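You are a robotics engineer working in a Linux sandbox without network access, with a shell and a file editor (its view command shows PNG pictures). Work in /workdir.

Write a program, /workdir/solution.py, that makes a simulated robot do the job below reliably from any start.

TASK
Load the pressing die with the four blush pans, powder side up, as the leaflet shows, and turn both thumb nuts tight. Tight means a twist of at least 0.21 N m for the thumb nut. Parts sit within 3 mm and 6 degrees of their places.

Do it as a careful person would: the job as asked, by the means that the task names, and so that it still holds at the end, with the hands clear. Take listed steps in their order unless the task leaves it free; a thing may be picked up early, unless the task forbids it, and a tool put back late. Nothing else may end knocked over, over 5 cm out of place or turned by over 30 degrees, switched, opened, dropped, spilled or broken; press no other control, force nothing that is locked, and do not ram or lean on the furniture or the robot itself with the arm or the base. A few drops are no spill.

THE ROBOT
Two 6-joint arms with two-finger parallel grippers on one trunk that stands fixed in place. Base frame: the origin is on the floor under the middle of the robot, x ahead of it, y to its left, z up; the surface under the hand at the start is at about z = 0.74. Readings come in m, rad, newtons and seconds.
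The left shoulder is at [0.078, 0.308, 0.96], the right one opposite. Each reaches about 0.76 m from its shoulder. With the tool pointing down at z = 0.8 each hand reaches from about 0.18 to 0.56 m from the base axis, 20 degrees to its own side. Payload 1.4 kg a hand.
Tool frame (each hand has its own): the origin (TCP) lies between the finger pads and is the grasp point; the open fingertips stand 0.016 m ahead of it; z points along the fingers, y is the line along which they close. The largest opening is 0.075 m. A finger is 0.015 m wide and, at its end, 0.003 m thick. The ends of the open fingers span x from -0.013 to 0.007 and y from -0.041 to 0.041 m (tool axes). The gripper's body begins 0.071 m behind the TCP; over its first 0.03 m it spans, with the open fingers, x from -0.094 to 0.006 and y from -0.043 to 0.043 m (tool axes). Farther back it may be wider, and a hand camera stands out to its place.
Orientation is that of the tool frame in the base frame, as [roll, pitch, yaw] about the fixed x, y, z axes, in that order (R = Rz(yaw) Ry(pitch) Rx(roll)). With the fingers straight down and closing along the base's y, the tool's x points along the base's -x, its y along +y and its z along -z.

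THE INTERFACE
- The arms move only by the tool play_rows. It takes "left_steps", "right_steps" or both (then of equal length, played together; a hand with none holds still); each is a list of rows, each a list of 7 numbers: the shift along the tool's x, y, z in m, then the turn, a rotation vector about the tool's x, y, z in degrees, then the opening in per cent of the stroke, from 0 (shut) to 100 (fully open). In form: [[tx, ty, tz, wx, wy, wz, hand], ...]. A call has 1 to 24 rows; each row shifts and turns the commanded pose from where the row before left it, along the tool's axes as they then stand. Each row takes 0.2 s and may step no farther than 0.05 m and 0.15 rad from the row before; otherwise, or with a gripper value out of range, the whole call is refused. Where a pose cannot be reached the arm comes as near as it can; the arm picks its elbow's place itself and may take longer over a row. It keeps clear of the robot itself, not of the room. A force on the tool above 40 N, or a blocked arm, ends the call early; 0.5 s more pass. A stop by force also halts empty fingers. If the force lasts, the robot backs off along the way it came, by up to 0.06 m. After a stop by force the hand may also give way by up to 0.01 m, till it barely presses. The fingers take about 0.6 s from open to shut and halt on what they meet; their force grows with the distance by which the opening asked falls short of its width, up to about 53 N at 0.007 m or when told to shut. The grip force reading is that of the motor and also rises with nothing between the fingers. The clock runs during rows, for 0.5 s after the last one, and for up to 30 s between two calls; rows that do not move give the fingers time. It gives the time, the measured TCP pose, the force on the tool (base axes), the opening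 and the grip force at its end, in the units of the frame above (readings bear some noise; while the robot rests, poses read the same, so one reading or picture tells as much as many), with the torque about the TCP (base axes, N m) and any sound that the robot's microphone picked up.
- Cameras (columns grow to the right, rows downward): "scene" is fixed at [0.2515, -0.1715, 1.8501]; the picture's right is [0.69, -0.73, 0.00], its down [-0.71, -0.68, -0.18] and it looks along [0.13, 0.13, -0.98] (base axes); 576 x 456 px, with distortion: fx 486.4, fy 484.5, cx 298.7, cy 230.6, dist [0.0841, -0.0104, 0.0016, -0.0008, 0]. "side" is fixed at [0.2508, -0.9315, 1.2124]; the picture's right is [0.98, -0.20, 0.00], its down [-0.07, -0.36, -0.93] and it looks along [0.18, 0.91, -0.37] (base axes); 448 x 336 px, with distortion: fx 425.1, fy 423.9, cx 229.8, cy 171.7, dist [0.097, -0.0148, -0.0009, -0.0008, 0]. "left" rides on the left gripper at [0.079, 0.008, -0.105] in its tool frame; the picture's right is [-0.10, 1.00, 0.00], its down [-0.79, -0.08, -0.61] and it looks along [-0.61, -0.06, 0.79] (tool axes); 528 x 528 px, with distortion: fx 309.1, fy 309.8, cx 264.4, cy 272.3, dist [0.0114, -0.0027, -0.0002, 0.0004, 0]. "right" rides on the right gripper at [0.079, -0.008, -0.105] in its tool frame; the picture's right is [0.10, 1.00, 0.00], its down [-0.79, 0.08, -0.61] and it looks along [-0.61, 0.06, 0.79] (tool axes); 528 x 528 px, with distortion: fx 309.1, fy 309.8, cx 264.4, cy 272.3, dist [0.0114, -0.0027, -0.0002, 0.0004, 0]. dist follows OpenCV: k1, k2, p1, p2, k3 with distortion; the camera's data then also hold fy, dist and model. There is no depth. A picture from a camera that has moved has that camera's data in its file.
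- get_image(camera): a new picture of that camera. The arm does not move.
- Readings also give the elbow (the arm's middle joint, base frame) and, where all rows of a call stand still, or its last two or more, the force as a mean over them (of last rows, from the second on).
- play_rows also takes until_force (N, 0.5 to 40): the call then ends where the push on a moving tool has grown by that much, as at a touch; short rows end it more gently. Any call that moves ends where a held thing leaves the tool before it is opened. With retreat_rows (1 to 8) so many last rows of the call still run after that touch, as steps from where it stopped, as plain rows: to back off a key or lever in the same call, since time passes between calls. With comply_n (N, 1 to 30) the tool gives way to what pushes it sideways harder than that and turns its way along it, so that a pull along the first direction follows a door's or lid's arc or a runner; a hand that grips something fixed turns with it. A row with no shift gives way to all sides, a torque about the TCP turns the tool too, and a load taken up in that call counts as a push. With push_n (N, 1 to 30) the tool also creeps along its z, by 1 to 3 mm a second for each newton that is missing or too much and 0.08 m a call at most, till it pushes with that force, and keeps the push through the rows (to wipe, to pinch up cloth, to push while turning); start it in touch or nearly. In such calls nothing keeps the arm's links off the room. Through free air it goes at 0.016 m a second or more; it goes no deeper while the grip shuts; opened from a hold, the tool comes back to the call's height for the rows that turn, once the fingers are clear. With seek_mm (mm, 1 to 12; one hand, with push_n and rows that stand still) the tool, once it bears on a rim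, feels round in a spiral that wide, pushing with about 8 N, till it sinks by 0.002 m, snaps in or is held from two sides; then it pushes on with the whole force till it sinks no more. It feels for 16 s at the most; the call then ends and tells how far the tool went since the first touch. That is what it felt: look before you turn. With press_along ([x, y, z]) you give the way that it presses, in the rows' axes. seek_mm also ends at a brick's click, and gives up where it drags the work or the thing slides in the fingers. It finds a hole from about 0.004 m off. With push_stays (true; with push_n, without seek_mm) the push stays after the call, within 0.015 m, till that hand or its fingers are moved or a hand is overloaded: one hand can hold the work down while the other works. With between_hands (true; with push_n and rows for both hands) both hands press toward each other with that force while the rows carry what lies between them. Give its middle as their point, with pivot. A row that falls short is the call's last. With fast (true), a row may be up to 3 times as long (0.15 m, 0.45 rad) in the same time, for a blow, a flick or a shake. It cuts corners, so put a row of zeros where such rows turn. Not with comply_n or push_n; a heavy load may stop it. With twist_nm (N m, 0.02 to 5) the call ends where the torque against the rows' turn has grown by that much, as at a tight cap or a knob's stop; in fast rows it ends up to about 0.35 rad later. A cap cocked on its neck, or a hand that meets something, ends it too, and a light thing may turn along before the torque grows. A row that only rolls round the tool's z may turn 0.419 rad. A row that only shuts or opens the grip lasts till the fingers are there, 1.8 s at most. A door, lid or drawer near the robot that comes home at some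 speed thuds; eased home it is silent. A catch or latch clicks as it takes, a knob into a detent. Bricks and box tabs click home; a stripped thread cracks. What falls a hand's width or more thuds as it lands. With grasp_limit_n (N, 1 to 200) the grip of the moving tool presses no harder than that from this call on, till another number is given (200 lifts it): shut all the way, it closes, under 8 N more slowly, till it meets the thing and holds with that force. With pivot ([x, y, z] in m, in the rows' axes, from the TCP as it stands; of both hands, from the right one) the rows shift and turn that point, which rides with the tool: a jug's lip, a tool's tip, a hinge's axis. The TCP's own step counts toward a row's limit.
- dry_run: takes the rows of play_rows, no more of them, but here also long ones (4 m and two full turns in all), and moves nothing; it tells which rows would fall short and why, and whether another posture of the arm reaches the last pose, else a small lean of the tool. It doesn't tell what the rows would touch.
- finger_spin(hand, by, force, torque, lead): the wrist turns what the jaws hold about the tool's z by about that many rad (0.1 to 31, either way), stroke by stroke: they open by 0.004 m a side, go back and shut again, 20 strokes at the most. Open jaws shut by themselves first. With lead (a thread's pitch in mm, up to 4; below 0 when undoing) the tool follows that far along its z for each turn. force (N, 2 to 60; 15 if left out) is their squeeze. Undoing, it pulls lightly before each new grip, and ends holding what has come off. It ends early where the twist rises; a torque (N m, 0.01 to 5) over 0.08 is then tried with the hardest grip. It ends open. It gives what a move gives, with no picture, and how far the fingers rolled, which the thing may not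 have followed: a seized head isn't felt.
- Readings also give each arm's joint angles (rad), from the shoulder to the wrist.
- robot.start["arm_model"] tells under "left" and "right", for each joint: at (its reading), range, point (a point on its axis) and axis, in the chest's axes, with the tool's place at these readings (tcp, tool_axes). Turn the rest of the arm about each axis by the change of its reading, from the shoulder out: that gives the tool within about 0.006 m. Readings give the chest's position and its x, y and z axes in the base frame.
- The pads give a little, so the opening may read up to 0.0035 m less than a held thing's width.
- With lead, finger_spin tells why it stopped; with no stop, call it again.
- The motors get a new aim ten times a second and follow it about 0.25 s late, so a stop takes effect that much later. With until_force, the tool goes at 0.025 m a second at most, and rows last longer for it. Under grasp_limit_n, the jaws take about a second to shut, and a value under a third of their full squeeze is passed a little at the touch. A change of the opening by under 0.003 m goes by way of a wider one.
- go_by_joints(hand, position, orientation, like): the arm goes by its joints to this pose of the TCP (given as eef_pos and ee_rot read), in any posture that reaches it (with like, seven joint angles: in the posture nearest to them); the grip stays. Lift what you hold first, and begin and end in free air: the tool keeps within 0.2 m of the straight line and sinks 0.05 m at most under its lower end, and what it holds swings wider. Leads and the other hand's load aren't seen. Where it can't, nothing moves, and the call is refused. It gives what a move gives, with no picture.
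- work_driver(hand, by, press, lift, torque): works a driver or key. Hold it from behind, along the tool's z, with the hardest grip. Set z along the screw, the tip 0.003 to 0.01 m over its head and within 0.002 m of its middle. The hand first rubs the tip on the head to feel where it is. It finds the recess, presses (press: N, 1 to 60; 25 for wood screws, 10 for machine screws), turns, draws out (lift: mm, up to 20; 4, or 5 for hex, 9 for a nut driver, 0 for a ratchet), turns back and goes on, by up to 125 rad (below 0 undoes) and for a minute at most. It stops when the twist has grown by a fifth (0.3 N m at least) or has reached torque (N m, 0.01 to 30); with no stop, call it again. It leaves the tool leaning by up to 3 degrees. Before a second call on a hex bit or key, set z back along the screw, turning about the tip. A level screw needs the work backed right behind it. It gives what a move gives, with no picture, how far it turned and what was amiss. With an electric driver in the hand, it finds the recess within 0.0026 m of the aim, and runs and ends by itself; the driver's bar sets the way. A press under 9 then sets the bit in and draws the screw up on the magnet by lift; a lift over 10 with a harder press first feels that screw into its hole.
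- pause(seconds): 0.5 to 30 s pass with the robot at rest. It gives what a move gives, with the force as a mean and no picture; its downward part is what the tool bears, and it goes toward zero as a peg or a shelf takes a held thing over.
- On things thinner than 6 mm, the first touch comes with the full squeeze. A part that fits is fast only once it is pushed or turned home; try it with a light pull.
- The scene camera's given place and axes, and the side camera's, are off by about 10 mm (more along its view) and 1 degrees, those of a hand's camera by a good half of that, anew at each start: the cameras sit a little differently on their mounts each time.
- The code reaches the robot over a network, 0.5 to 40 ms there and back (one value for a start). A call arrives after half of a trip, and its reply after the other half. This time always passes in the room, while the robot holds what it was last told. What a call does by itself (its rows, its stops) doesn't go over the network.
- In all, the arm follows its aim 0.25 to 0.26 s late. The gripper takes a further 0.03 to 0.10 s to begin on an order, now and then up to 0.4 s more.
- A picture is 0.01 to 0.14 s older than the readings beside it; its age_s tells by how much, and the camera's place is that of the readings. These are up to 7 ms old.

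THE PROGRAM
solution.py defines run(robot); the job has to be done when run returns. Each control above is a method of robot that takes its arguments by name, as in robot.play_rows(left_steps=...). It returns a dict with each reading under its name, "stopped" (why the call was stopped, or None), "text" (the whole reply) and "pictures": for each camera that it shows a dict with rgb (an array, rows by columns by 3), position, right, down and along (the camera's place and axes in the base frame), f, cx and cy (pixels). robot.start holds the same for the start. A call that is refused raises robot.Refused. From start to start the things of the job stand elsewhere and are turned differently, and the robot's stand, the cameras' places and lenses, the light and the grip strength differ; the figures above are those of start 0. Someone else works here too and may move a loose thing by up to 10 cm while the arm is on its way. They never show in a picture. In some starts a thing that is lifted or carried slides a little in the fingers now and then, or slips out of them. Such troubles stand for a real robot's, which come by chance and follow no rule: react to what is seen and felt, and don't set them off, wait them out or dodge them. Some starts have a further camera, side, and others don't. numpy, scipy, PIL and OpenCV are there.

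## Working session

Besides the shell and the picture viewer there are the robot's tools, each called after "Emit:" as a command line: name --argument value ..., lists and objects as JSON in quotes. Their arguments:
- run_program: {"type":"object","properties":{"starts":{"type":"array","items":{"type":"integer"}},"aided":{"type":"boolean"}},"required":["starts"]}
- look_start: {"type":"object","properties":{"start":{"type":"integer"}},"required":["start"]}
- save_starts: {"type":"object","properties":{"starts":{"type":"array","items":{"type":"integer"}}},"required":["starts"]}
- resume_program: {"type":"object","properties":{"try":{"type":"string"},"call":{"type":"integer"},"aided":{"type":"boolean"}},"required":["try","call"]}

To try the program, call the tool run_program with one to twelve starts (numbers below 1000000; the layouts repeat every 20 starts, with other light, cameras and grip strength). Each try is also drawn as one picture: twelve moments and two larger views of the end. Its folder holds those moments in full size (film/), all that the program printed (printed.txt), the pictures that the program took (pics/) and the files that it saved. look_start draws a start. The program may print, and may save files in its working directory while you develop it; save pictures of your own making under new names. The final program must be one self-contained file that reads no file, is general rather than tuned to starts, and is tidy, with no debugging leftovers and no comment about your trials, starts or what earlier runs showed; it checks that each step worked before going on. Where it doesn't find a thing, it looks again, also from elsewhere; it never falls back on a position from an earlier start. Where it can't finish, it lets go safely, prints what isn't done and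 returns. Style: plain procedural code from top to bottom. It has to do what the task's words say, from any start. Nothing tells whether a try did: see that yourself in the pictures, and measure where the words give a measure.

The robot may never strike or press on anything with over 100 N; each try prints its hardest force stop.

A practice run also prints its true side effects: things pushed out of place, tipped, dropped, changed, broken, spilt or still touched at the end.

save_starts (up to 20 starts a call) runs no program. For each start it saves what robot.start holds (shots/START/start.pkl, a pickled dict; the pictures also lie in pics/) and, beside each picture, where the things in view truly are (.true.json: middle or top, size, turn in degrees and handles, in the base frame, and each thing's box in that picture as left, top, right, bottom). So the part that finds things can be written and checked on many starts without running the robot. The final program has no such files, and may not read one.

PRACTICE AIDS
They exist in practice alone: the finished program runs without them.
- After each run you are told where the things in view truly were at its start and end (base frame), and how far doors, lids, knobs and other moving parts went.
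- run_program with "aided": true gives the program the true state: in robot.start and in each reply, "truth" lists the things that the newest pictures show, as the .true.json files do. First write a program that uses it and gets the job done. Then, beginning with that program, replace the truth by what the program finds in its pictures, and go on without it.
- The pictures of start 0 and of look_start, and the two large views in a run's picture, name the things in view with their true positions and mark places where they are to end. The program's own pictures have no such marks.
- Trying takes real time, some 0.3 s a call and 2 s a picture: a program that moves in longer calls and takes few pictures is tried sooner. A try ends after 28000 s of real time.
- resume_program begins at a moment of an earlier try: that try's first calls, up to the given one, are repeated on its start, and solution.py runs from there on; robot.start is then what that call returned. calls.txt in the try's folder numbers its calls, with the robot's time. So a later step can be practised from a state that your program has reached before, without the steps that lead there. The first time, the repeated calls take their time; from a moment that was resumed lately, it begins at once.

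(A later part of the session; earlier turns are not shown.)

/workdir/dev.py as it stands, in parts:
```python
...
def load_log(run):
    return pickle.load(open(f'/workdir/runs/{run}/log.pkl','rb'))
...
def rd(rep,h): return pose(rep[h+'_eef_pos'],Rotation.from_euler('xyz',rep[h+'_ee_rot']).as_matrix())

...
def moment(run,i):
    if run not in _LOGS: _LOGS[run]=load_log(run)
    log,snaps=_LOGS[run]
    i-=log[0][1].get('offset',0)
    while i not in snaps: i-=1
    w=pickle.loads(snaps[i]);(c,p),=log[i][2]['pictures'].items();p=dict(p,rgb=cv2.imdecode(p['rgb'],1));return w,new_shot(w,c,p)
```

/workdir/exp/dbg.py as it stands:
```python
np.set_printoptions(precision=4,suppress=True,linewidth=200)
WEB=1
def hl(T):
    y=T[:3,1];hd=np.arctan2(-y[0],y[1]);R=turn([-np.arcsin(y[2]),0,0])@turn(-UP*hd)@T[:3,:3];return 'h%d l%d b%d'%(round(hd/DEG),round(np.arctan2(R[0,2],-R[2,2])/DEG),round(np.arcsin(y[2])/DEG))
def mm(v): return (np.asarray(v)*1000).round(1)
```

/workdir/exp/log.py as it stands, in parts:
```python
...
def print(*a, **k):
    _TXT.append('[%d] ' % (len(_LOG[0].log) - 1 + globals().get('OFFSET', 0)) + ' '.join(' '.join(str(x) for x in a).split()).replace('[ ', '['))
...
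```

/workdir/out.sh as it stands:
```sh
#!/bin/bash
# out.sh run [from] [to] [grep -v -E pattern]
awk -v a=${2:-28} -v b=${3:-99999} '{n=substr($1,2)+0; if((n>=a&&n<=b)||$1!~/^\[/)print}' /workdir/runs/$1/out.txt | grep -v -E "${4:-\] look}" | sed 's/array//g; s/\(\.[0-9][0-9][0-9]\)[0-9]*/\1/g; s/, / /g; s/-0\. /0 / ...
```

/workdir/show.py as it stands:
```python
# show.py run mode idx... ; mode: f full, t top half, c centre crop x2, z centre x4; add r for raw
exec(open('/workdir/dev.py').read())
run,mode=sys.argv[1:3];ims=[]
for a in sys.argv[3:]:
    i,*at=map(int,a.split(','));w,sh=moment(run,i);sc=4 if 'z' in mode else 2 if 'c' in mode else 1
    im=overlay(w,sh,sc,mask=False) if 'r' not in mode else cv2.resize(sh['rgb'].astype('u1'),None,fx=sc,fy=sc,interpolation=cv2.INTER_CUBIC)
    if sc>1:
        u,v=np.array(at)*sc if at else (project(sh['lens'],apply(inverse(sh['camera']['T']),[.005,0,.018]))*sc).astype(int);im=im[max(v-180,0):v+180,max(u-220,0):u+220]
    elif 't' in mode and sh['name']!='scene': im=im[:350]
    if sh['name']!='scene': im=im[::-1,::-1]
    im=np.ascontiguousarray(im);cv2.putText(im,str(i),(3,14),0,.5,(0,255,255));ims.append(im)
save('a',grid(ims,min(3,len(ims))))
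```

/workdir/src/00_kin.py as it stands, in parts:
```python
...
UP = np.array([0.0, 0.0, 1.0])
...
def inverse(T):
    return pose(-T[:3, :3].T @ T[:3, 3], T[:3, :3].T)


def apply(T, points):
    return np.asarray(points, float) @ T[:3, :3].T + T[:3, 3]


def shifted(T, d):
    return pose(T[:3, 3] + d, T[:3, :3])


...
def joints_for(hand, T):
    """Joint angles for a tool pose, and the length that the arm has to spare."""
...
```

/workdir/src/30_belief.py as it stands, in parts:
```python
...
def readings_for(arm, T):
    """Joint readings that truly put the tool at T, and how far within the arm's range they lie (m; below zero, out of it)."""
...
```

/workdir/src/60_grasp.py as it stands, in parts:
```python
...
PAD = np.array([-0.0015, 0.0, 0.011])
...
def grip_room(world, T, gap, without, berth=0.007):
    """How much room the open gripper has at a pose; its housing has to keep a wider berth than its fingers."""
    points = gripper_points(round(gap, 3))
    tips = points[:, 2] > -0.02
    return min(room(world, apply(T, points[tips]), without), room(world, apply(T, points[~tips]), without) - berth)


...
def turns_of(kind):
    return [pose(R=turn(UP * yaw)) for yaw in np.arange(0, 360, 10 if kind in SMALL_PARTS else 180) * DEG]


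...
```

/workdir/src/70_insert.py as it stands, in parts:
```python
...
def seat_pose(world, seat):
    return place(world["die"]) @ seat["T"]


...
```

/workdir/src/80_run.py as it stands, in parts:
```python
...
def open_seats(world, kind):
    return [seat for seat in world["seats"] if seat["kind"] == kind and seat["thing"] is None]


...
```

Emit:
run_program --starts '[60,61,62,63,66,68,73,78]' --aided true

```text
start 60: the program ran to its end; ended at 795 s after 418 calls; force stops 0; side effects: none; picture: runs/026_start60/film.png
truly, at the start (base frame, m): nest plate middle [0.55, 0.202, 0.763], turned 0.0 degrees; guide plate middle [0.55, 0.118, 0.767], turned 0.0 degrees; pressure bar middle [0.65, -0.06, 0.766], turned -90.0 degrees; blush pan middle [0.317, -0.073, 0.745], turned -164.0 degrees; brass punch middle [0.386, -0.012, 0.753], turned 53.0 degrees; blush pan middle [0.506, -0.334, 0.757], turned -163.0 degrees; brass punch middle [0.449, -0.313, 0.765], turned -162.0 degrees; blush pan middle [0.281, -0.226, 0.745], turned -68.0 degrees; brass punch middle [0.457, -0.065, 0.765], turned 121.0 degrees; blush pan middle [0.293, -0.167, 0.745], turned -76.0 degrees; brass punch middle [0.64, -0.399, 0.756], turned -178.0 degrees; thrust collar middle [0.327, 0.062, 0.745], turned 31.0 degrees; thrust collar middle [0.668, -0.216, 0.757], turned -33.0 degrees; thumb nut middle [0.533, -0.281, 0.76], turned -18.0 degrees; thumb nut middle [0.463, -0.173, 0.76], turned -154.0 degrees; die base middle [0.545, -0.06, 0.797], turned -90.0 degrees
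truly, at the end (base frame, m): nest plate middle [0.545, -0.06, 0.777], turned 90.0 degrees; guide plate middle [0.301, -0.038, 0.747], turned -54.0 degrees; pressure bar middle [0.65, -0.06, 0.766], turned -90.0 degrees; blush pan middle [0.546, 0.003, 0.779], turned -164.0 degrees; brass punch middle [0.386, -0.012, 0.753], turned 53.0 degrees; blush pan middle [0.546, -0.124, 0.779], turned 150.0 degrees; brass punch middle [0.449, -0.313, 0.765], turned -162.0 degrees; blush pan middle [0.545, -0.082, 0.779], turned -78.0 degrees; brass punch middle [0.457, -0.065, 0.765], turned 121.0 degrees; blush pan middle [0.545, -0.039, 0.779], turned -76.0 degrees; brass punch middle [0.64, -0.399, 0.756], turned -178.0 degrees; thrust collar middle [0.327, 0.062, 0.745], turned 31.0 degrees; thrust collar middle [0.668, -0.216, 0.757], turned -33.0 degrees; thumb nut middle [0.533, -0.281, 0.76], turned -18.0 degrees; thumb nut middle [0.463, -0.173, 0.76], turned -154.0 degrees; pink face cloth middle [0.256, -0.765, 0.761], its own corners [[0.233, -0.676, 0.743], [0.288, -0.769, 0.743], [0.258, -0.873, 0.743], [0.162, -0.722, 0.743]], 33% lying open
[418] Not done: 1 x guide plate not in place; 4 x brass punch not in place; 1 x pressure bar not in place; 2 x thrust collar not in place; 2 x thumb nut not in place cpu 296

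start 61: the program ran to its end; ended at 1048 s after 636 calls; force stops 1, the hardest at 40 N; side effects: none; picture: runs/026_start61/film.png
truly, at the start (base frame, m): nest plate middle [0.55, 0.302, 0.763], turned 0.0 degrees; guide plate middle [0.55, 0.218, 0.767], turned 0.0 degrees; pressure bar middle [0.65, 0.04, 0.766], turned -90.0 degrees; blush pan middle [0.396, 0.011, 0.752], turned 12.0 degrees; brass punch middle [0.416, -0.295, 0.753], turned 62.0 degrees; blush pan middle [0.666, -0.154, 0.757], turned 170.0 degrees; brass punch middle [0.625, -0.29, 0.753], turned -168.0 degrees; blush pan middle [0.456, 0.015, 0.757], turned -24.0 degrees; brass punch middle [0.685, -0.289, 0.753], turned -129.0 degrees; blush pan middle [0.544, -0.214, 0.757], turned -136.0 degrees; brass punch middle [0.616, -0.228, 0.765], turned -96.0 degrees; thrust collar middle [0.407, 0.06, 0.757], turned 118.0 degrees; thrust collar middle [0.364, -0.166, 0.745], turned -79.0 degrees; thumb nut middle [0.377, -0.049, 0.748], turned -154.0 degrees; thumb nut middle [0.394, -0.238, 0.751], turned -108.0 degrees; black sock tray middle [0.485, -0.425, 0.757], turned -90.0 degrees
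truly, at the end (base frame, m): nest plate middle [0.545, 0.041, 0.777], turned 90.0 degrees; guide plate middle [0.545, 0.041, 0.787], turned -90.0 degrees; pressure bar middle [0.546, 0.04, 0.816], turned -90.0 degrees; blush pan middle [0.546, 0.061, 0.779], turned -32.0 degrees; brass punch middle [0.546, -0.022, 0.797], turned 47.0 degrees; blush pan middle [0.546, 0.019, 0.779], turned -170.0 degrees; brass punch middle [0.545, 0.02, 0.797], turned -118.0 degrees; blush pan middle [0.545, 0.104, 0.779], turned 48.0 degrees; brass punch middle [0.545, 0.062, 0.797], turned -75.0 degrees; blush pan middle [0.546, -0.022, 0.779], turned 172.0 degrees; brass punch middle [0.545, 0.104, 0.797], turned -65.0 degrees; thrust collar middle [0.546, 0.138, 0.827], turned 130.0 degrees; thrust collar middle [0.545, -0.057, 0.827], turned -69.0 degrees; thumb nut middle [0.545, 0.138, 0.842], turned 107.0 degrees; thumb nut middle [0.545, -0.058, 0.847], turned -25.0 degrees; pink face cloth middle [0.256, -0.665, 0.761], its own corners [[0.233, -0.576, 0.743], [0.288, -0.669, 0.743], [0.258, -0.773, 0.743], [0.162, -0.622, 0.743]], 33% lying open
[636] Not done: 1 x thumb nut not in place; a thumb nut isn't tight cpu 143

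start 62: the program ran to its end; ended at 1327 s after 784 calls; force stops 0; side effects: none; picture: runs/026_start62/film.png
truly, at the start (base frame, m): nest plate middle [0.55, 0.352, 0.763], turned 0.0 degrees; guide plate middle [0.55, 0.268, 0.767], turned 0.0 degrees; pressure bar middle [0.65, 0.09, 0.766], turned -90.0 degrees; blush pan middle [0.752, -0.216, 0.745], turned 113.0 degrees; brass punch middle [0.65, -0.207, 0.765], turned 180.0 degrees; blush pan middle [0.346, 0.041, 0.745], turned 113.0 degrees; brass punch middle [0.433, -0.196, 0.765], turned -147.0 degrees; blush pan middle [0.312, -0.043, 0.745], turned -14.0 degrees; brass punch middle [0.425, -0.089, 0.765], turned -112.0 degrees; blush pan middle [0.612, -0.103, 0.757], turned 45.0 degrees; brass punch middle [0.515, -0.246, 0.756], turned 1.0 degrees; thrust collar middle [0.238, 0.024, 0.745], turned -7.0 degrees; thrust collar middle [0.33, 0.14, 0.745], turned 43.0 degrees; thumb nut middle [0.414, 0.031, 0.76], turned 57.0 degrees; thumb nut middle [0.375, 0.268, 0.748], turned -169.0 degrees; pink face cloth middle [0.256, -0.615, 0.761], its own corners [[0.233, -0.526, 0.743], [0.288, -0.619, 0.743], [0.258, -0.723, 0.743], [0.162, -0.572, 0.743]], 33% lying open
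truly, at the end (base frame, m): nest plate middle [0.545, 0.09, 0.777], turned -90.0 degrees; guide plate middle [0.545, 0.09, 0.787], turned -90.0 degrees; pressure bar middle [0.546, 0.09, 0.816], turned -90.0 degrees; blush pan middle [0.545, 0.027, 0.779], turned 124.0 degrees; brass punch middle [0.545, 0.068, 0.797], turned -140.0 degrees; blush pan middle [0.546, 0.153, 0.779], turned 33.0 degrees; brass punch middle [0.545, 0.111, 0.797], turned -147.0 degrees; blush pan middle [0.546, 0.111, 0.779], turned 6.0 degrees; brass punch middle [0.545, 0.152, 0.797], turned -54.0 degrees; blush pan middle [0.545, 0.069, 0.779], turned 82.0 degrees; brass punch middle [0.545, 0.027, 0.797], turned 50.0 degrees; thrust collar middle [0.546, -0.008, 0.827], turned 34.0 degrees; thrust collar middle [0.546, 0.188, 0.827], turned 47.0 degrees; thumb nut middle [0.545, -0.008, 0.84], turned 117.0 degrees; thumb nut middle [0.545, 0.188, 0.84], turned -105.0 degrees; pink face cloth middle [0.256, -0.615, 0.761], its own corners [[0.233, -0.526, 0.743], [0.288, -0.619, 0.743], [0.258, -0.723, 0.743], [0.162, -0.572, 0.743]], 33% lying open
[784] The die is loaded; the nuts held 0.69 and 0.42 N m. cpu 77

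start 63: the program ran to its end; ended at 1525 s after 892 calls; force stops 0; side effects: none; picture: runs/026_start63/film.png
truly, at the start (base frame, m): nest plate middle [0.55, 0.302, 0.763], turned 0.0 degrees; guide plate middle [0.55, 0.218, 0.767], turned 0.0 degrees; pressure bar middle [0.65, 0.04, 0.766], turned -90.0 degrees; blush pan middle [0.425, 0.055, 0.757], turned -160.0 degrees; brass punch middle [0.45, 0.127, 0.765], turned -72.0 degrees; blush pan middle [0.359, -0.256, 0.745], turned -81.0 degrees; brass punch middle [0.576, -0.305, 0.756], turned 1.0 degrees; blush pan middle [0.513, -0.14, 0.757], turned 90.0 degrees; brass punch middle [0.361, -0.187, 0.753], turned 71.0 degrees; blush pan middle [0.327, 0.104, 0.745], turned -138.0 degrees; brass punch middle [0.672, -0.233, 0.765], turned -103.0 degrees; thrust collar middle [0.573, 0.36, 0.749], turned -7.0 degrees; thrust collar middle [0.469, -0.035, 0.757], turned -15.0 degrees; thumb nut middle [0.468, -0.263, 0.76], turned 92.0 degrees; thumb nut middle [0.634, -0.303, 0.748], turned 135.0 degrees; pink face cloth middle [0.256, -0.665, 0.761], its own corners [[0.233, -0.576, 0.743], [0.288, -0.669, 0.743], [0.258, -0.773, 0.743], [0.162, -0.622, 0.743]], 33% lying open
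truly, at the end (base frame, m): nest plate middle [0.545, 0.04, 0.777], turned 90.0 degrees; guide plate middle [0.545, 0.04, 0.787], turned -90.0 degrees; pressure bar middle [0.545, 0.04, 0.816], turned -90.0 degrees; blush pan middle [0.545, 0.061, 0.779], turned -159.0 degrees; brass punch middle [0.545, 0.102, 0.797], turned -34.0 degrees; blush pan middle [0.545, -0.022, 0.779], turned -58.0 degrees; brass punch middle [0.545, 0.02, 0.797], turned -32.0 degrees; blush pan middle [0.545, 0.019, 0.779], turned 111.0 degrees; brass punch middle [0.544, 0.061, 0.797], turned 72.0 degrees; blush pan middle [0.545, 0.103, 0.779], turned -7.0 degrees; brass punch middle [0.545, -0.023, 0.797], turned -103.0 degrees; thrust collar middle [0.545, -0.058, 0.827], turned 7.0 degrees; thrust collar middle [0.546, 0.138, 0.827], turned 11.0 degrees; thumb nut middle [0.545, 0.138, 0.84], turned -166.0 degrees; thumb nut middle [0.545, -0.058, 0.84], turned -110.0 degrees; pink face cloth middle [0.256, -0.665, 0.761], its own corners [[0.233, -0.576, 0.743], [0.288, -0.669, 0.743], [0.258, -0.773, 0.743], [0.162, -0.622, 0.743]], 33% lying open
[892] The die is loaded; the nuts held 0.65 and 0.56 N m. cpu 122

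start 66: the program ran to its end; ended at 1005 s after 468 calls; force stops 0; side effects: none; picture: runs/026_start66/film.png
truly, at the start (base frame, m): nest plate middle [0.55, 0.252, 0.763], turned 0.0 degrees; guide plate middle [0.55, 0.168, 0.767], turned 0.0 degrees; pressure bar middle [0.65, -0.01, 0.766], turned -90.0 degrees; blush pan middle [0.447, -0.055, 0.757], turned 169.0 degrees; brass punch middle [0.437, 0.007, 0.765], turned 76.0 degrees; blush pan middle [0.75, -0.266, 0.745], turned 82.0 degrees; brass punch middle [0.542, -0.31, 0.765], turned 72.0 degrees; blush pan middle [0.441, -0.203, 0.757], turned -147.0 degrees; brass punch middle [0.495, -0.243, 0.765], turned 77.0 degrees; blush pan middle [0.481, -0.332, 0.751], turned 67.0 degrees; brass punch middle [0.653, -0.293, 0.765], turned 37.0 degrees; thrust collar middle [0.367, -0.015, 0.745], turned -109.0 degrees; thrust collar middle [0.362, 0.149, 0.745], turned 127.0 degrees; thumb nut middle [0.391, -0.335, 0.748], turned -168.0 degrees; thumb nut middle [0.374, -0.153, 0.748], turned -121.0 degrees; pink face cloth middle [0.256, -0.715, 0.761], its own corners [[0.233, -0.626, 0.743], [0.288, -0.719, 0.743], [0.258, -0.823, 0.743], [0.162, -0.672, 0.743]], 33% lying open
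truly, at the end (base frame, m): nest plate middle [0.546, -0.01, 0.777], turned 90.0 degrees; guide plate middle [0.339, -0.009, 0.755], turned -48.0 degrees; pressure bar middle [0.65, -0.01, 0.766], turned -90.0 degrees; blush pan middle [0.545, 0.053, 0.779], turned -110.0 degrees; brass punch middle [0.437, 0.007, 0.765], turned 76.0 degrees; blush pan middle [0.545, -0.031, 0.779], turned 101.0 degrees; brass punch middle [0.542, -0.31, 0.765], turned 73.0 degrees; blush pan middle [0.545, 0.011, 0.779], turned -125.0 degrees; brass punch middle [0.495, -0.243, 0.765], turned 77.0 degrees; blush pan middle [0.546, -0.074, 0.779], turned 124.0 degrees; brass punch middle [0.653, -0.293, 0.765], turned 37.0 degrees; thrust collar middle [0.359, -0.01, 0.745], turned -109.0 degrees; thrust collar middle [0.362, 0.149, 0.745], turned 127.0 degrees; thumb nut middle [0.391, -0.335, 0.748], turned -168.0 degrees; thumb nut middle [0.374, -0.153, 0.748], turned -121.0 degrees; pink face cloth middle [0.256, -0.715, 0.761], its own corners [[0.233, -0.626, 0.743], [0.288, -0.719, 0.743], [0.258, -0.823, 0.743], [0.162, -0.672, 0.743]], 33% lying open
[468] Not done: 1 x guide plate not in place; 4 x brass punch not in place; 1 x pressure bar not in place; 2 x thrust collar not in place; 2 x thumb nut not in place cpu 428

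start 68: the program ran to its end; ended at 871 s after 421 calls; force stops 0; side effects: none; picture: runs/026_start68/film.png
truly, at the start (base frame, m): nest plate middle [0.55, 0.252, 0.763], turned 0.0 degrees; guide plate middle [0.55, 0.168, 0.767], turned 0.0 degrees; pressure bar middle [0.65, -0.01, 0.766], turned -90.0 degrees; blush pan middle [0.496, -0.182, 0.757], turned -29.0 degrees; brass punch middle [0.369, -0.309, 0.753], turned 131.0 degrees; blush pan middle [0.4, 0.048, 0.754], turned -82.0 degrees; brass punch middle [0.729, -0.262, 0.756], turned -98.0 degrees; blush pan middle [0.354, -0.023, 0.745], turned 10.0 degrees; brass punch middle [0.585, -0.206, 0.765], turned 15.0 degrees; blush pan middle [0.442, -0.259, 0.757], turned -141.0 degrees; brass punch middle [0.648, -0.187, 0.765], turned -73.0 degrees; thrust collar middle [0.325, -0.077, 0.745], turned -104.0 degrees; thrust collar middle [0.355, -0.153, 0.745], turned -10.0 degrees; thumb nut middle [0.593, -0.305, 0.76], turned 146.0 degrees; thumb nut middle [0.532, -0.31, 0.76], turned 160.0 degrees; die base middle [0.545, -0.01, 0.797], turned -90.0 degrees
truly, at the end (base frame, m): nest plate middle [0.545, -0.01, 0.777], turned 90.0 degrees; guide plate middle [0.336, 0.03, 0.754], turned -45.0 degrees; pressure bar middle [0.65, -0.01, 0.766], turned -90.0 degrees; blush pan middle [0.545, -0.031, 0.779], turned -8.0 degrees; brass punch middle [0.369, -0.309, 0.753], turned 131.0 degrees; blush pan middle [0.545, 0.053, 0.779], turned -176.0 degrees; brass punch middle [0.729, -0.262, 0.756], turned -98.0 degrees; blush pan middle [0.545, 0.011, 0.779], turned 0.0 degrees; brass punch middle [0.585, -0.206, 0.765], turned 15.0 degrees; blush pan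 middle [0.546, -0.074, 0.779], turned 169.0 degrees; brass punch middle [0.648, -0.187, 0.765], turned -73.0 degrees; thrust collar middle [0.325, -0.077, 0.745], turned -104.0 degrees; thrust collar middle [0.355, -0.153, 0.745], turned -10.0 degrees; thumb nut middle [0.593, -0.305, 0.76], turned 146.0 degrees; thumb nut middle [0.532, -0.31, 0.76], turned 160.0 degrees; pink face cloth middle [0.256, -0.715, 0.761], its own corners [[0.233, -0.626, 0.743], [0.288, -0.719, 0.743], [0.258, -0.823, 0.743], [0.162, -0.672, 0.743]], 33% lying open
[421] Not done: 1 x guide plate not in place; 4 x brass punch not in place; 1 x pressure bar not in place; 2 x thrust collar not in place; 2 x thumb nut not in place cpu 366

start 73: the program ran to its end; ended at 1269 s after 732 calls; force stops 0; side effects: none; picture: runs/026_start73/film.png
truly, at the start (base frame, m): nest plate middle [0.55, 0.302, 0.763], turned 0.0 degrees; guide plate middle [0.55, 0.218, 0.767], turned 0.0 degrees; pressure bar middle [0.65, 0.04, 0.766], turned -90.0 degrees; blush pan middle [0.475, -0.287, 0.745], turned 159.0 degrees; brass punch middle [0.387, -0.048, 0.753], turned 83.0 degrees; blush pan middle [0.667, -0.234, 0.757], turned 113.0 degrees; brass punch middle [0.495, -0.224, 0.765], turned 136.0 degrees; blush pan middle [0.574, -0.279, 0.752], turned -152.0 degrees; brass punch middle [0.389, -0.115, 0.758], turned -143.0 degrees; blush pan middle [0.445, 0.02, 0.757], turned -99.0 degrees; brass punch middle [0.681, -0.291, 0.753], turned 108.0 degrees; thrust collar middle [0.406, 0.249, 0.757], turned 32.0 degrees; thrust collar middle [0.327, 0.072, 0.745], turned -130.0 degrees; thumb nut middle [0.387, 0.078, 0.748], turned 178.0 degrees; thumb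 nut middle [0.392, 0.139, 0.754], turned 94.0 degrees; pink face cloth middle [0.256, -0.665, 0.761], its own corners [[0.233, -0.576, 0.743], [0.288, -0.669, 0.743], [0.258, -0.773, 0.743], [0.162, -0.622, 0.743]], 33% lying open
truly, at the end (base frame, m): nest plate middle [0.545, 0.041, 0.777], turned 90.0 degrees; guide plate middle [0.545, 0.041, 0.787], turned -90.0 degrees; pressure bar middle [0.545, 0.04, 0.816], turned -90.0 degrees; blush pan middle [0.545, -0.021, 0.779], turned -68.0 degrees; brass punch middle [0.545, 0.104, 0.797], turned 149.0 degrees; blush pan middle [0.545, 0.061, 0.779], turned 144.0 degrees; brass punch middle [0.545, 0.02, 0.797], turned 175.0 degrees; blush pan middle [0.545, 0.019, 0.779], turned -36.0 degrees; brass punch middle [0.545, 0.062, 0.797], turned 155.0 degrees; blush pan middle [0.546, 0.104, 0.779], turned -32.0 degrees; brass punch middle [0.545, -0.023, 0.797], turned 136.0 degrees; thrust collar middle [0.545, 0.138, 0.827], turned 21.0 degrees; thrust collar middle [0.546, -0.059, 0.827], turned -151.0 degrees; thumb nut middle [0.545, 0.138, 0.84], turned -111.0 degrees; thumb nut middle [0.545, -0.058, 0.84], turned -116.0 degrees; pink face cloth middle [0.256, -0.665, 0.761], its own corners [[0.233, -0.576, 0.743], [0.288, -0.669, 0.743], [0.258, -0.773, 0.743], [0.162, -0.622, 0.743]], 33% lying open
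[732] The die is loaded; the nuts held 0.36 and 0.41 N m. cpu 94

start 78: the program ran to its end; ended at 1426 s after 871 calls; force stops 0; side effects: none; picture: runs/026_start78/film.png
truly, at the start (base frame, m): nest plate middle [0.55, 0.302, 0.763], turned 0.0 degrees; guide plate middle [0.544, 0.396, 0.747], turned 1.0 degrees; pressure bar middle [0.65, 0.04, 0.766], turned -90.0 degrees; blush pan middle [0.504, -0.195, 0.757], turned -155.0 degrees; brass punch middle [0.367, -0.101, 0.753], turned 50.0 degrees; blush pan middle [0.377, -0.187, 0.745], turned -23.0 degrees; brass punch middle [0.453, -0.057, 0.765], turned 145.0 degrees; blush pan middle [0.34, 0.109, 0.745], turned -38.0 degrees; brass punch middle [0.645, -0.261, 0.765], turned 22.0 degrees; blush pan middle [0.506, -0.269, 0.757], turned 179.0 degrees; brass punch middle [0.627, -0.141, 0.765], turned -163.0 degrees; thrust collar middle [0.356, 0.205, 0.745], turned -141.0 degrees; thrust collar middle [0.459, 0.011, 0.757], turned 39.0 degrees; thumb nut middle [0.385, 0.033, 0.748], turned 58.0 degrees; thumb nut middle [0.362, -0.259, 0.748], turned -22.0 degrees; pink face cloth middle [0.256, -0.665, 0.761], its own corners [[0.233, -0.576, 0.743], [0.288, -0.669, 0.743], [0.258, -0.773, 0.743], [0.162, -0.622, 0.743]], 33% lying open
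truly, at the end (base frame, m): nest plate middle [0.546, 0.04, 0.777], turned -90.0 degrees; guide plate middle [0.545, 0.04, 0.787], turned -90.0 degrees; pressure bar middle [0.546, 0.039, 0.816], turned -90.0 degrees; blush pan middle [0.545, 0.019, 0.779], turned -135.0 degrees; brass punch middle [0.546, 0.061, 0.797], turned 60.0 degrees; blush pan middle [0.546, 0.061, 0.779], turned -1.0 degrees; brass punch middle [0.546, 0.103, 0.797], turned -155.0 degrees; blush pan middle [0.545, 0.103, 0.779], turned -129.0 degrees; brass punch middle [0.545, -0.022, 0.797], turned 25.0 degrees; blush pan middle [0.546, -0.021, 0.779], turned -101.0 degrees; brass punch middle [0.545, 0.02, 0.797], turned -134.0 degrees; thrust collar middle [0.546, 0.137, 0.827], turned -129.0 degrees; thrust collar middle [0.545, -0.059, 0.827], turned 18.0 degrees; thumb nut middle [0.546, 0.138, 0.84], turned 170.0 degrees; thumb nut middle [0.545, -0.058, 0.84], turned 72.0 degrees; pink face cloth middle [0.256, -0.665, 0.761], its own corners [[0.233, -0.576, 0.743], [0.288, -0.669, 0.743], [0.258, -0.773, 0.743], [0.162, -0.622, 0.743]], 33% lying open
[871] The die is loaded; the nuts held 0.47 and 0.51 N m. cpu 69
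```

```bash
cd /workdir; for s in 60 66 68 61; do python3 ev.py 026_start$s; done
```

```text
026_start60 28 nepl; ok; 65 blpa; ok; 85 blpa; ok; 112 blpa; ok; 132 blpa; ok; 151 pick guide L [.557 .116 .767] h0 l18 b0 cost 4.2; 166 put down [.555 .115 .768] [.004 .006 1 ] h0 l18 b0; 172 pick guide L [.555 .114 .769] h0 l18 b0 cost 3.6; 183 put down [.555 .113 .768] [.004 .007 1 ] h0 l18 b0; 190 pick guide L [.555 .112 .769] h0 l18 b0 cost 3.7; 202 put down [.555 .111 .769] [.001 .005 1 ] h0 l18 b0; 208 pick guide L [.554 .11 .769] h0 l18 b0 cost 3.6; 222 put down [.306 -.041 .747 ] [  1.] h-54 l18 b0; 229 pick guide L [.307 -.042 .748] h-54 l18 b0 cost 3.3; 242 put down [.306 -.041 .747 ] [  1.] h-54 l18 b0; 249 pick guide L [.307 -.04 .748] h-54 l18 b0 cost 3.3; 263 put down [.306 -.041 .747 ] [  1.] h-54 l18 b0; 270 pick guide L [.306 -.041 .748] h-54 l18 b0 cost 3.3; 281 put down [.305 -.041 .747 ] [  1.] h-54 l18 b0; 288 pick guide L [.305 -.041 .748] h-54 l18 b0 cost 3.3; 302 put down [.305 -.041 .747 ] [  1.] h-54 l19 b0; 308 pick guide L [.306 -.042 .748] h-54 l18 b0 cost 3.3; 320 put down [.305 -.041 .747 ] [  1.] h-54 l18 b0; 326 pick guide L [.305 -.042 .748] h-54 l18 b0 cost 3.3; 339 put down [.305 -.041 .747 ] [  1.] h-54 l18 b0; 345 pick guide L [.305 -.041 .748] h-54 l18 b0 cost 3.3; 357 put down [.305 -.042 .747] [  1.] h-54 l18 b0; 363 pick guide L [.304 -.043 .748] h-54 l18 b0 cost 3.3; 375 put down [.304 -.042 .747 ] [  1.] h-54 l19 b0; 381 pick guide L [.305 -.043 .747] h-54 l18 b0 cost 3.3; 392 put down [.304 -.042 .747 ] [  1.] h-54 l18 b0; 398 pick guide L [.304 -.043 .747] h-54 l18 b0 cost 3.3; 410 put down [.304 -.042 .747 ] [  1.] h-54 l18 b0; 418 Not done: 1 x guide not in place; 4 x punch not in place; 1 x ba
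026_start66 28 nepl; ok; 65 blpa; ok; 84 blpa; ok; 105 pick pan R [.752 -.265 .745] h3 l50 b0 cost 13.6; ok; 123 blpa; 157 low 1 4 [2.5 .7 6 ]; 167 low 2 4 [2.7 1.1 6.3]; 171 put down [.342 .071 .745 ] [  1.] h53 l41 b1; 177 blpa; 179 found collar 1.38 [363 151 745.] [- - 1.]; ok; 209 pick guide L [.553 .168 .767] h0 l18 b0 cost 4.0; 221 put down [.552 .168 .767] [.002 .01 .999] h0 l18 b0; 227 pick guide L [.551 .167 .768] h0 l18 b0 cost 3.5; 241 put down [.552 .166 .768] [.002 .006 1 ] h0 l18 b0; 247 pick guide L [.551 .165 .769] h0 l18 b0 cost 3.5; 258 put down [.343 -.009 .759 ] [  1.] h-47 l18 b0; 264 pick guide L [.341 -.008 .757] h-47 l19 b0 cost 3.3; 275 put down [.343 -.009 .759] [  1.] h-48 l18 b-1; 281 pick guide L [.342 -.007 .757] h-48 l19 b0 cost 3.3; 295 put down [.342 -.009 .754] [-.05 .025 .998] h-48 l20 b0; 301 pick guide L [.342 -.009 .755] h-48 l21 b2 cost 3.4; 314 put down [.342 -.009 .755 ] [-.075 -.002 .997] h-48 l21 b2; 320 pick guide L [.341 -.011 .755] h-48 l21 b3 cost 3.4; 332 put down [.340 -.010 .754] [-.096 -.025 .995] h-48 l21 b3; 339 pick guide L [.339 -.011 .755] h-48 l21 b5 cost 3.5; 350 put down [.341 -.009 .759 ] [  1.] h-48 l18 b0; 356 pick guide L [.339 -.009 .757] h-48 l19 b0 cost 3.3; 367 put down [.338 -.009 .754] [-.097 -.031 .994] h-48 l20 b0; 373 pick guide L [.338 -.01 .755] h-48 l21 b5 cost 3.5; 386 put down [.338 -.010 .754] [-.105 -.034 .993] h-48 l21 b5; 392 pick guide L [.337 -.011 .755] h-48 l21 b6 cost 3.5; 403 put down [.341 -.009 .759 ] [  1.] h-48 l18 b0; 409 pick guide L [.338 -.01 .757] h-48 l19 b0 cost 3.3; 423 put down [.339 -.010 .756] [-.102 -.035 .994] h-48 l20 b0; 430 pick guide L [.338 -.011 .756] h-48 l20 b6 cost 3.5; 442 put down [.337 -.010 .755] [-.109 -.040 .993] h-48 l21 b6; 449 pick guide L [.337 -.011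 .755] h-48 l21 b6 cost 3.5; 460 put down [.340 -.009 .759 ] [  1.] h-48 l18 b0; 468 Not done: 1 x guide not in place; 4 x punch not in place; 1 x ba
026_start68 28 nepl; ok; 67 pick pan R [.401 .049 .752] h158 l-5 b-21 cost 3.3; 71 pick pan R [.399 .048 .755] h147 l0 b-30 cost 3.0; ok; 99 blpa; ok; 120 blpa; ok; 141 blpa; ok; 161 pick guide L [.552 .168 .767] h0 l18 b0 cost 4.0; 176 put down [.551 .167 .767] [ .003 1 ] h0 l18 b0; 182 pick guide L [.551 .167 .768] h0 l18 b0 cost 3.5; 194 put down [.551 .166 .769 ] [-.004 .016 .999] h0 l18 b0; 200 pick guide L [.551 .166 .769] h0 l18 b-1 cost 3.5; 211 put down [.342 .029 .759 ] [  1.] h-44 l18 b0; 218 pick guide L [.342 .03 .756] h-44 l19 b0 cost 3.3; 220 found guide 1.15 [342 30 756.] [-.02 .01 1 ]; 231 put down [.341 .029 .756] [-.061 -.003 .998] h-44 l20 b0; 237 pick guide L [.341 .029 .755] h-44 l20 b3 cost 3.4; 239 found guide 1.16 [340 29 756.] [-.02 .01 1 ]; 249 put down [.339 .028 .755] [-.060 -.000 .998] h-44 l20 b0; 255 pick guide L [.339 .029 .755] h-44 l20 b2 cost 3.4; 267 put down [.338 .029 .755] [-.068 -.001 .997] h-44 l21 b3; 273 pick guide L [.338 .029 .755] h-44 l21 b3 cost 3.4; 285 put down [.339 .029 .759 ] [  1.] h-44 l18 b0; 291 pick guide L [.338 .03 .755] h-45 l19 b0 cost 3.3; 293 found guide 1.13 [337 31 757.] [-.01 .01 1 ]; 305 put down [.337 .029 .756] [-.055 .010 .998] h-44 l20 b0; 311 pick guide L [.337 .029 .756] h-44 l21 b2 cost 3.4; 322 put down [.336 .029 .755] [-.066 .004 .997] h-44 l21 b2; 329 pick guide L [.336 .028 .755] h-44 l21 b3 cost 3.4; 331 found guide 1.13 [335 29 756.] [-.01 .01 1 ]; 343 put down [.334 .028 .755] [-.050 .007 .998] h-44 l20 b0; 349 pick guide L [.334 .028 .755] h-44 l20 b2 cost 3.4; 361 put down [.334 .028 .755] [-.059 -.002 .998] h-44 l21 b2; 367 pick guide L [.333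 .028 .755] h-44 l20 b3 cost 3.4; 369 found guide 1.15 [333 28 756.] [-.01 .01 1 ]; 379 put down [.332 .027 .755] [-.044 .012 .998] h-45 l20 b0; 386 pick guide L [.332 .028 .755] h-45 l20 b1 cost 3.3; 397 put down [.331 .027 .754] [-.064 .003 .997] h-45 l21 b2; 403 pick guide L [.331 .027 .755] h-45 l21 b3 cost 3.4; 405 found guide 1.2 [331 27 756.] [-.02 .02 1 ]; 414 put down [.330 .027 .755 ] [-.058 .004 .998] h-45 l20 b0; 421 Not done: 1 x guide not in place; 4 x punch not in place; 1 x ba
026_start61 28 nepl; ok; 58 blpa; ok; 80 blpa; ok; 103 blpa; ok; 125 blpa; ok; 168 pick guide L [.551 .217 .767] h0 l24 b8 cost 3.4; ok; 210 brpu; ok; 240 brpu; ok; 267 brpu; ok; 297 brpu; ok; 328 pick bar L [.653 .039 .766] h-90 l36 b22 cost 6.1; 361 seated? bar 1.6 .98 1.24; ok; 363 thco; ok; 390 thco; ok; 412 thnu; 497 thnu; 520 stopped 2 R hand: the force on the tool passed its limit at 40 N; 528 no nut .190; 528 search nut [.546 -.059 .752]; 532 found nut 1.51 [638 -118 761.] [-  1.]; 532 thnu; 574 unplaced R True; 577 unplaced R True; 577 no nut .884; 577 search nut [.546 -.058 .752 ]; 586 found nut .96 [626 -180 767.] [-.82 -.58 - ]; 586 pick nut R [.626 -.18 .767] h35 l48 b0 cost 6.5; 589 review nut .01 [686.9 -152.3 760.5] [ - 1.] .17; 589 search nut [.625 -.18 .752 ]; 598 found nut .98 [627 -180 767.] [-.81 -.58 - ]; 598 pick nut R [.627 -.18 .767] h36 l48 b0 cost 6.5; 601 review nut -.02 [664.1 -134.8 760.6] [ - 1.] .13; 601 search nut [.626 -.179 .752 ]; 636 Not done: 1 x nut not in place; a nut isn't tight
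```

```bash
cd /workdir && ./out.sh 026_start60 151 172 'XXX' | cut -c1-150; ./out.sh 026_start68 161 177 'look' | cut -c1-150; ./out.sh 026_start61 497 578 'look' | cut -c1-130
```

```text
[151] look right doubt 1.8 ['boa' .87 'die' .78 'nes' .65 'gui' None 'pre' .96]
[151] seated? blush pan 1.0 1.0 1.43
[151] pick guide plate left [.557 .116 .767] h0 l18 b0 cost 4.2
[154] look left doubt 2.5 ['boa' 1.0 'die' .64 'nes' .82 'pre' .98]
[156] look left doubt 1.6 ['boa' .86 'die' .71 'nes' .78 'pre' .98]
[161] gripped gap 49.7 of 50.0 off [.1 0 -.4] [-.79 .26 -.09]
[164] look left doubt 1.9 ['boa' 1.0 'die' .54 'nes' .84 'pre' 1.0]
[164] load off 1.4 share .75 .757 [0 0 -.9 8.2 2.4 -2.6] gap 49.7
[166] look left doubt 1.5 ['boa' 1.0 'die' .58 'nes' .77 'pre' .99]
[166] load off .1 share .73 .732 [0 0 0 -.3 .2 .1] gap 49.7
[166] put down [.555 .115 .768] [.004 .006 1 ] h0 l18 b0
[172] look left doubt 2.0 ['boa' 1.0 'die' .64 'nes' .78 'pre' .99]
[172] pick guide plate left [.555 .114 .769] h0 l18 b0 cost 3.6
[161] seated? blush pan 1.0 1.0 1.42
[161] pick guide plate left [.552 .168 .767] h0 l18 b0 cost 4.0
[171] gripped gap 49.7 of 50.0 off [-.3 -.1 .4] [.69 -.19 .87]
[174] load off 1.8 share .75 .767 [.3 .1 -.8 8.7 -2.4 -.7] gap 49.7
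[176] load off .5 share .73 .729 [0 0 -.1 3 .7 -1 ] gap 49.7
[176] put down [.551 .167 .767] [0 .003 1 ] h0 l18 b0
[497] pick thumb nut right [.393 -.241 .752] h2 l48 b0 cost 2.0
[500] review thumb nut 1.32 [392.4 -240.1 751.8] [-.49 .01 .87] .25
[504] gripped gap 27.0 of 29.4 off [.4 .1 -.6] [-.8 -.09 .9 ]
[507] load off .6 share .88 .876 [-.1 -.1 .4 -1.1 -1.6 -.2] gap 27.0
[509] unplaced right False
[511] load off .2 share .89 .878 [0 0 .1 .1 -.2 0 ] gap 27.0
[513] load off .2 share .85 .845 [0 0 .1 -.5 -.7 .2] gap 27.0
[513] line [.2 -1.2 15.2] .0
[515] load off .2 share .88 .889 [0 0 0 -.7 0 .2] gap 27.0
[515] line [-.1 -1.1 14.5] .0
[517] load off .0 share .85 .849 [0 0 0 -.2 -.1 .1] gap 27.0
[517] line [-.9 -.4 13.7] .0
[519] load off .1 share .90 .905 [0 0 0 -.3 .3 .1] gap 27.0
[519] line [-2.7 -.8 10.5] .0
[520] stopped stopped in row 2 right hand: the force on the tool passed its limit at 40 N the readings are from
[520] low 0 0 [-4.6 -2.5 7.6] lag [0 0 0] [-10 -5 2]
[525] unplaced right False
[528] no nut .190
[528] search thumb nut [.546 -.059 .752]
[530] unplaced right False
[532] found thumb nut 1.51 [638 -118 761] [0 0 1]
[532] pick thumb nut right [.638 -.118 .761] h17 l30 b0 cost 1.9
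[534] review thumb nut 1.44 [637 -118.4 760.9] [0 0 1] .25
[540] gripped gap 28.1 of 29.4 off [-.1 .5 -.6] [1.96 .64 .89]
[543] load off .7 share .88 .926 [-.1 -.1 -.2 0 -4.6 .5] gap 28.1
[545] load off .2 share .89 .865 [-.1 0 .1 -.1 .3 -.3] gap 28.1
[547] load off .1 share .81 .809 [0 0 .1 .2 0 -.1] gap 28.1
[547] line [0 -1.3 14.2] .0
[549] load off .1 share .90 .904 [0 0 .1 0 .1 0 ] gap 28.1
[549] line [-1.5 -1.1 11.7] .01
[551] load off .1 share .85 .828 [0 0 .1 .1 -.3 -.1] gap 28.1
[551] line [.9 .8 16.3] .01
[553] load off .1 share .90 .904 [0 0 0 .4 .3 -.2] gap 28.1
[553] line [-1.2 .8 11.8] .01
[555] load off .0 share .87 .865 [0 0 0 0 -.3 0 ] gap 28.1
[555] low 0 1 [-.2 1.6 10.7] lag [-1 .9 3.4] [1 1 5]
[557] load off .1 share .87 .865 [0 0 0 .2 -.2 -.1] gap 28.1
[557] line [-.5 1.2 14.4] .01
[559] load off .0 share .85 .846 [0 0 0 .2 -.1 -.1] gap 28.1
[559] line [-1.3 -.3 12.7] .0
[561] load off .1 share .89 .886 [0 0 0 -.1 .1 0 ] gap 28.1
[561] line [1 .8 16 ] .01
[563] load off .1 share .81 .808 [0 0 0 .1 .3 -.1] gap 28.1
[563] line [-.2 0 14.1] .0
[565] load off .1 share .90 .884 [0 0 0 .2 -.2 -.1] gap 28.1
[565] low 1 1 [0 -.4 9.8] lag [-.5 -1 2.6] [3 0 5]
[566] low 1 0 [.2 -1.7 7.9] lag [.2 -1.8 1.1] [-1 0 1]
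[567] low 1 0 [.2 -1.6 7.8] lag [.2 -1.6 2.1] [1 0 1]
[572] unplaced right False
[574] unplaced right True
[575] unplaced right False
[577] unplaced right True
[577] no nut .884
[577] search thumb nut [.546 -.058 .752 ]
```

```bash
cd /workdir && export OMP_NUM_THREADS=1; ./out.sh 026_start61 563 578 'XX' | grep look | cut -c1-130; cat > tmp/t1.py <<'E'
exec(open('/workdir/dev.py').read())
for run,i in (('026_start60',164),('026_start68',174),('026_start66',219)):
    w,sh=moment(run,i);th=w['guide plate'];G=inverse(th['T']);S=seat_pose(w,open_seats(w,'guide plate')[0])
    print(hl(G),mm(apply(G,PAD)))
    for spin in turns_of('guide plate'):
        P=S@spin@G
        print(hl(P),[(readings_for(w['left'],shifted(P,UP*d))[0].round(2),mm(readings_for(w['left'],shifted(P,UP*d))[1])) for d in (0,.07)],mm(grip_room(w,P,.046,[th])))
E
python3 tmp/t1.py; python3 show.py 026_start61 f 565 572 577
```

```text
[563] look right doubt 1.3 ['boa' 1.0 'die' .88 'nes' .94 'gui' .83 'pre' .87]
[565] look right doubt 1.4 ['boa' 1.0 'die' .9 'nes' .97 'gui' .84 'pre' .89]
[572] look right doubt 2.5 ['boa' .24 'die' .0 'nes' .36 'gui' .11 'pre' .47]
[574] look right doubt 7.5 ['boa' .24 'die' .0 'nes' .36 'gui' .11 'pre' .47]
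[575] look right doubt 7.6 ['boa' .24 'die' .0 'nes' .36 'gui' .11 'pre' .47]
[577] look right doubt 10.4 ['boa' .24 'die' .0 'nes' .36 'gui' .11 'pre' .47]
h-90 l18 b1 [ 0.1 -0.4 -0.2]
h-90 l18 b1 [(array([ 0.61,  1.42,  0.26,  1.31,  1.31, -0.96]), np.float64(-66.0)), (array([ 0.61,  1.3 ,  0.26,  1.43,  1.31, -0.96]), np.float64(-79.5))] -1.1
h90 l18 b1 [(array([0.64, 1.43, 0.26, 1.7 , 1.81, 2.21]), np.float64(-115.2)), (array([0.64, 1.32, 0.26, 1.81, 1.81, 2.21]), np.float64(-127.6))] -1.2
h-90 l18 b0 [-0.  -0.2  0.7]
h-90 l18 b0 [(array([ 0.54,  1.41,  0.25,  1.32,  1.28, -1.01]), np.float64(-32.0)), (array([ 0.54,  1.29,  0.25,  1.44,  1.28, -1.01]), np.float64(-46.8))] 0.3
h90 l18 b0 [(array([0.58, 1.42, 0.25, 1.67, 1.81, 2.17]), np.float64(-75.5)), (array([0.58, 1.31, 0.25, 1.78, 1.81, 2.17]), np.float64(-89.1))] 0.1
h-90 l18 b1 [ 0.  -0.3  0.8]
h-90 l18 b1 [(array([ 0.55,  1.41,  0.25,  1.31,  1.32, -0.94]), np.float64(-28.8)), (array([ 0.55,  1.29,  0.25,  1.43,  1.32, -0.94]), np.float64(-43.8))] 0.3
h90 l18 b1 [(array([0.59, 1.43, 0.25, 1.66, 1.84, 2.24]), np.float64(-73.0)), (array([0.59, 1.31, 0.25, 1.78, 1.84, 2.23]), np.float64(-86.9))] -0.0
```

View /workdir/tmp/a.png

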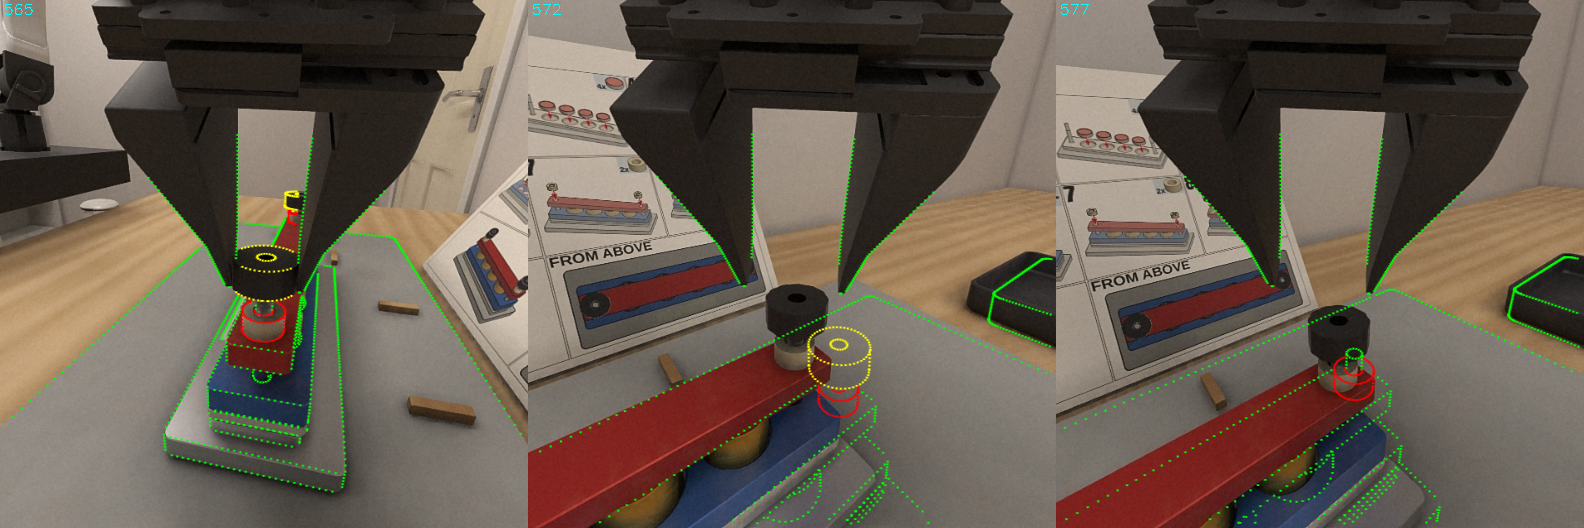

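```bash
cd /workdir && export OMP_NUM_THREADS=1; grep unplaced runs/026_start61/out.txt | tr '\n' ' '; echo; for s in 60 62 63 66 68 73 78; do echo $s $(grep unplaced runs/026_start$s/out.txt | sed 's/unplaced//' | tr '\n' ' '); done; cat > tmp/t1.py <<'E'
exec(open('/workdir/dev.py').read())
log,snaps=load_log('026_start61')
for i in range(564,578):
    n,k,r=log[i]
    if 'clock' in r: print(i,n,len(k.get('right_steps',[])),r['right_eef_pos'],np.round(r['right_wrist_force']),np.round(r['right_joint angles'],2),joints_for('right',rd(r,'right'))[0].round(2))
last=None
for i in sorted(snaps):
    if log[i][1]['camera']!='right': continue
    w=pickle.loads(snaps[i]);e=np.concatenate([w['right']['errors'][[0,1,2,3,4,5,8,9,10,11,12,13,14,15,16,17]],w['cameras']['right']['T'][:3,3]])*1000
    if last is None or np.abs(e-last).max()>9: print(i,e.round().astype(int),w['right']['q'].round(1));last=e
E
python3 tmp/t1.py
```

```text
[509] unplaced right False [525] unplaced right False [530] unplaced right False [572] unplaced right False [574] unplaced right True [575] unplaced right False [577] unplaced right True 
60 [220] left False
62
63
66
68
73
78 [616] left False [618] left True [619] left False [628] left False [642] left False [677] left False
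564 play_rows 4 [0.5463, -0.0546, 0.8666] [3. 0. 5.] [ 0.38  1.09  0.    0.63  1.2   1.05 -1.25] [ 0.38  1.09  0.64  1.2   1.05 -1.25]
566 play_rows 23 [0.5465, -0.056, 0.8647] [-1.  0.  1.] [ 0.38  1.09  0.    0.65  1.19  1.05 -1.25] [ 0.38  1.09  0.65  1.19  1.05 -1.25]
567 play_rows 1 [0.5465, -0.0559, 0.8646] [ 1. -0.  1.] [ 0.38  1.09  0.    0.65  1.19  1.05 -1.25] [ 0.38  1.09  0.64  1.2   1.05 -1.25]
568 play_rows 19 [0.5394, -0.0454, 0.8634] [-1. -1. -2.] [0.56 1.05 0.   0.72 1.15 2.05 1.25] [0.56 1.05 0.72 1.15 2.05 1.25]
569 play_rows 4 [0.5397, -0.0463, 0.8627] [-2. -1.  1.] [0.56 1.06 0.   0.7  1.16 2.05 1.26] [0.56 1.06 0.7  1.16 2.05 1.26]
570 play_rows 4 [0.5399, -0.0462, 0.8768] [-1. -2. -0.] [0.56 1.06 0.   0.64 1.22 2.05 1.26] [0.56 1.07 0.64 1.22 2.05 1.26]
571 play_rows 6 [0.55, -0.0281, 0.9111] [-2. -2. -1.] [0.58 1.14 0.   0.38 1.33 2.06 1.28] [0.58 1.13 0.38 1.33 2.06 1.28]
573 play_rows 2 [0.5459, -0.0304, 0.9022] [-14. -11.  -6.] [0.58 1.14 0.   0.41 1.33 2.06 1.28] [0.58 1.13 0.42 1.32 2.06 1.28]
576 play_rows 2 [0.5459, -0.0303, 0.9022] [-14. -10.  -6.] [0.58 1.14 0.   0.41 1.33 2.06 1.28] [0.58 1.13 0.41 1.33 2.06 1.28]
5 [  0   6   3  47   7 -17   1   5  15  15  10   1   0  -2 -16   0  77  -7 -99] [0.3 0.5 1.3 1.1 1.6 0.2]
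7 [  4   8   1  49  14  -4   1   5  16  15  10   1   0   3 -14   1  77  -7 -99] [-0.   0.4  1.5  0.8  1.4 -0.6]
545 [ -1  10   3  53  12  -5   0   6  26  15  12   1  -1   0 -15  -1  77  -7 -99] [ 0.4  1.1  0.6  1.2  1.  -1.3]
```

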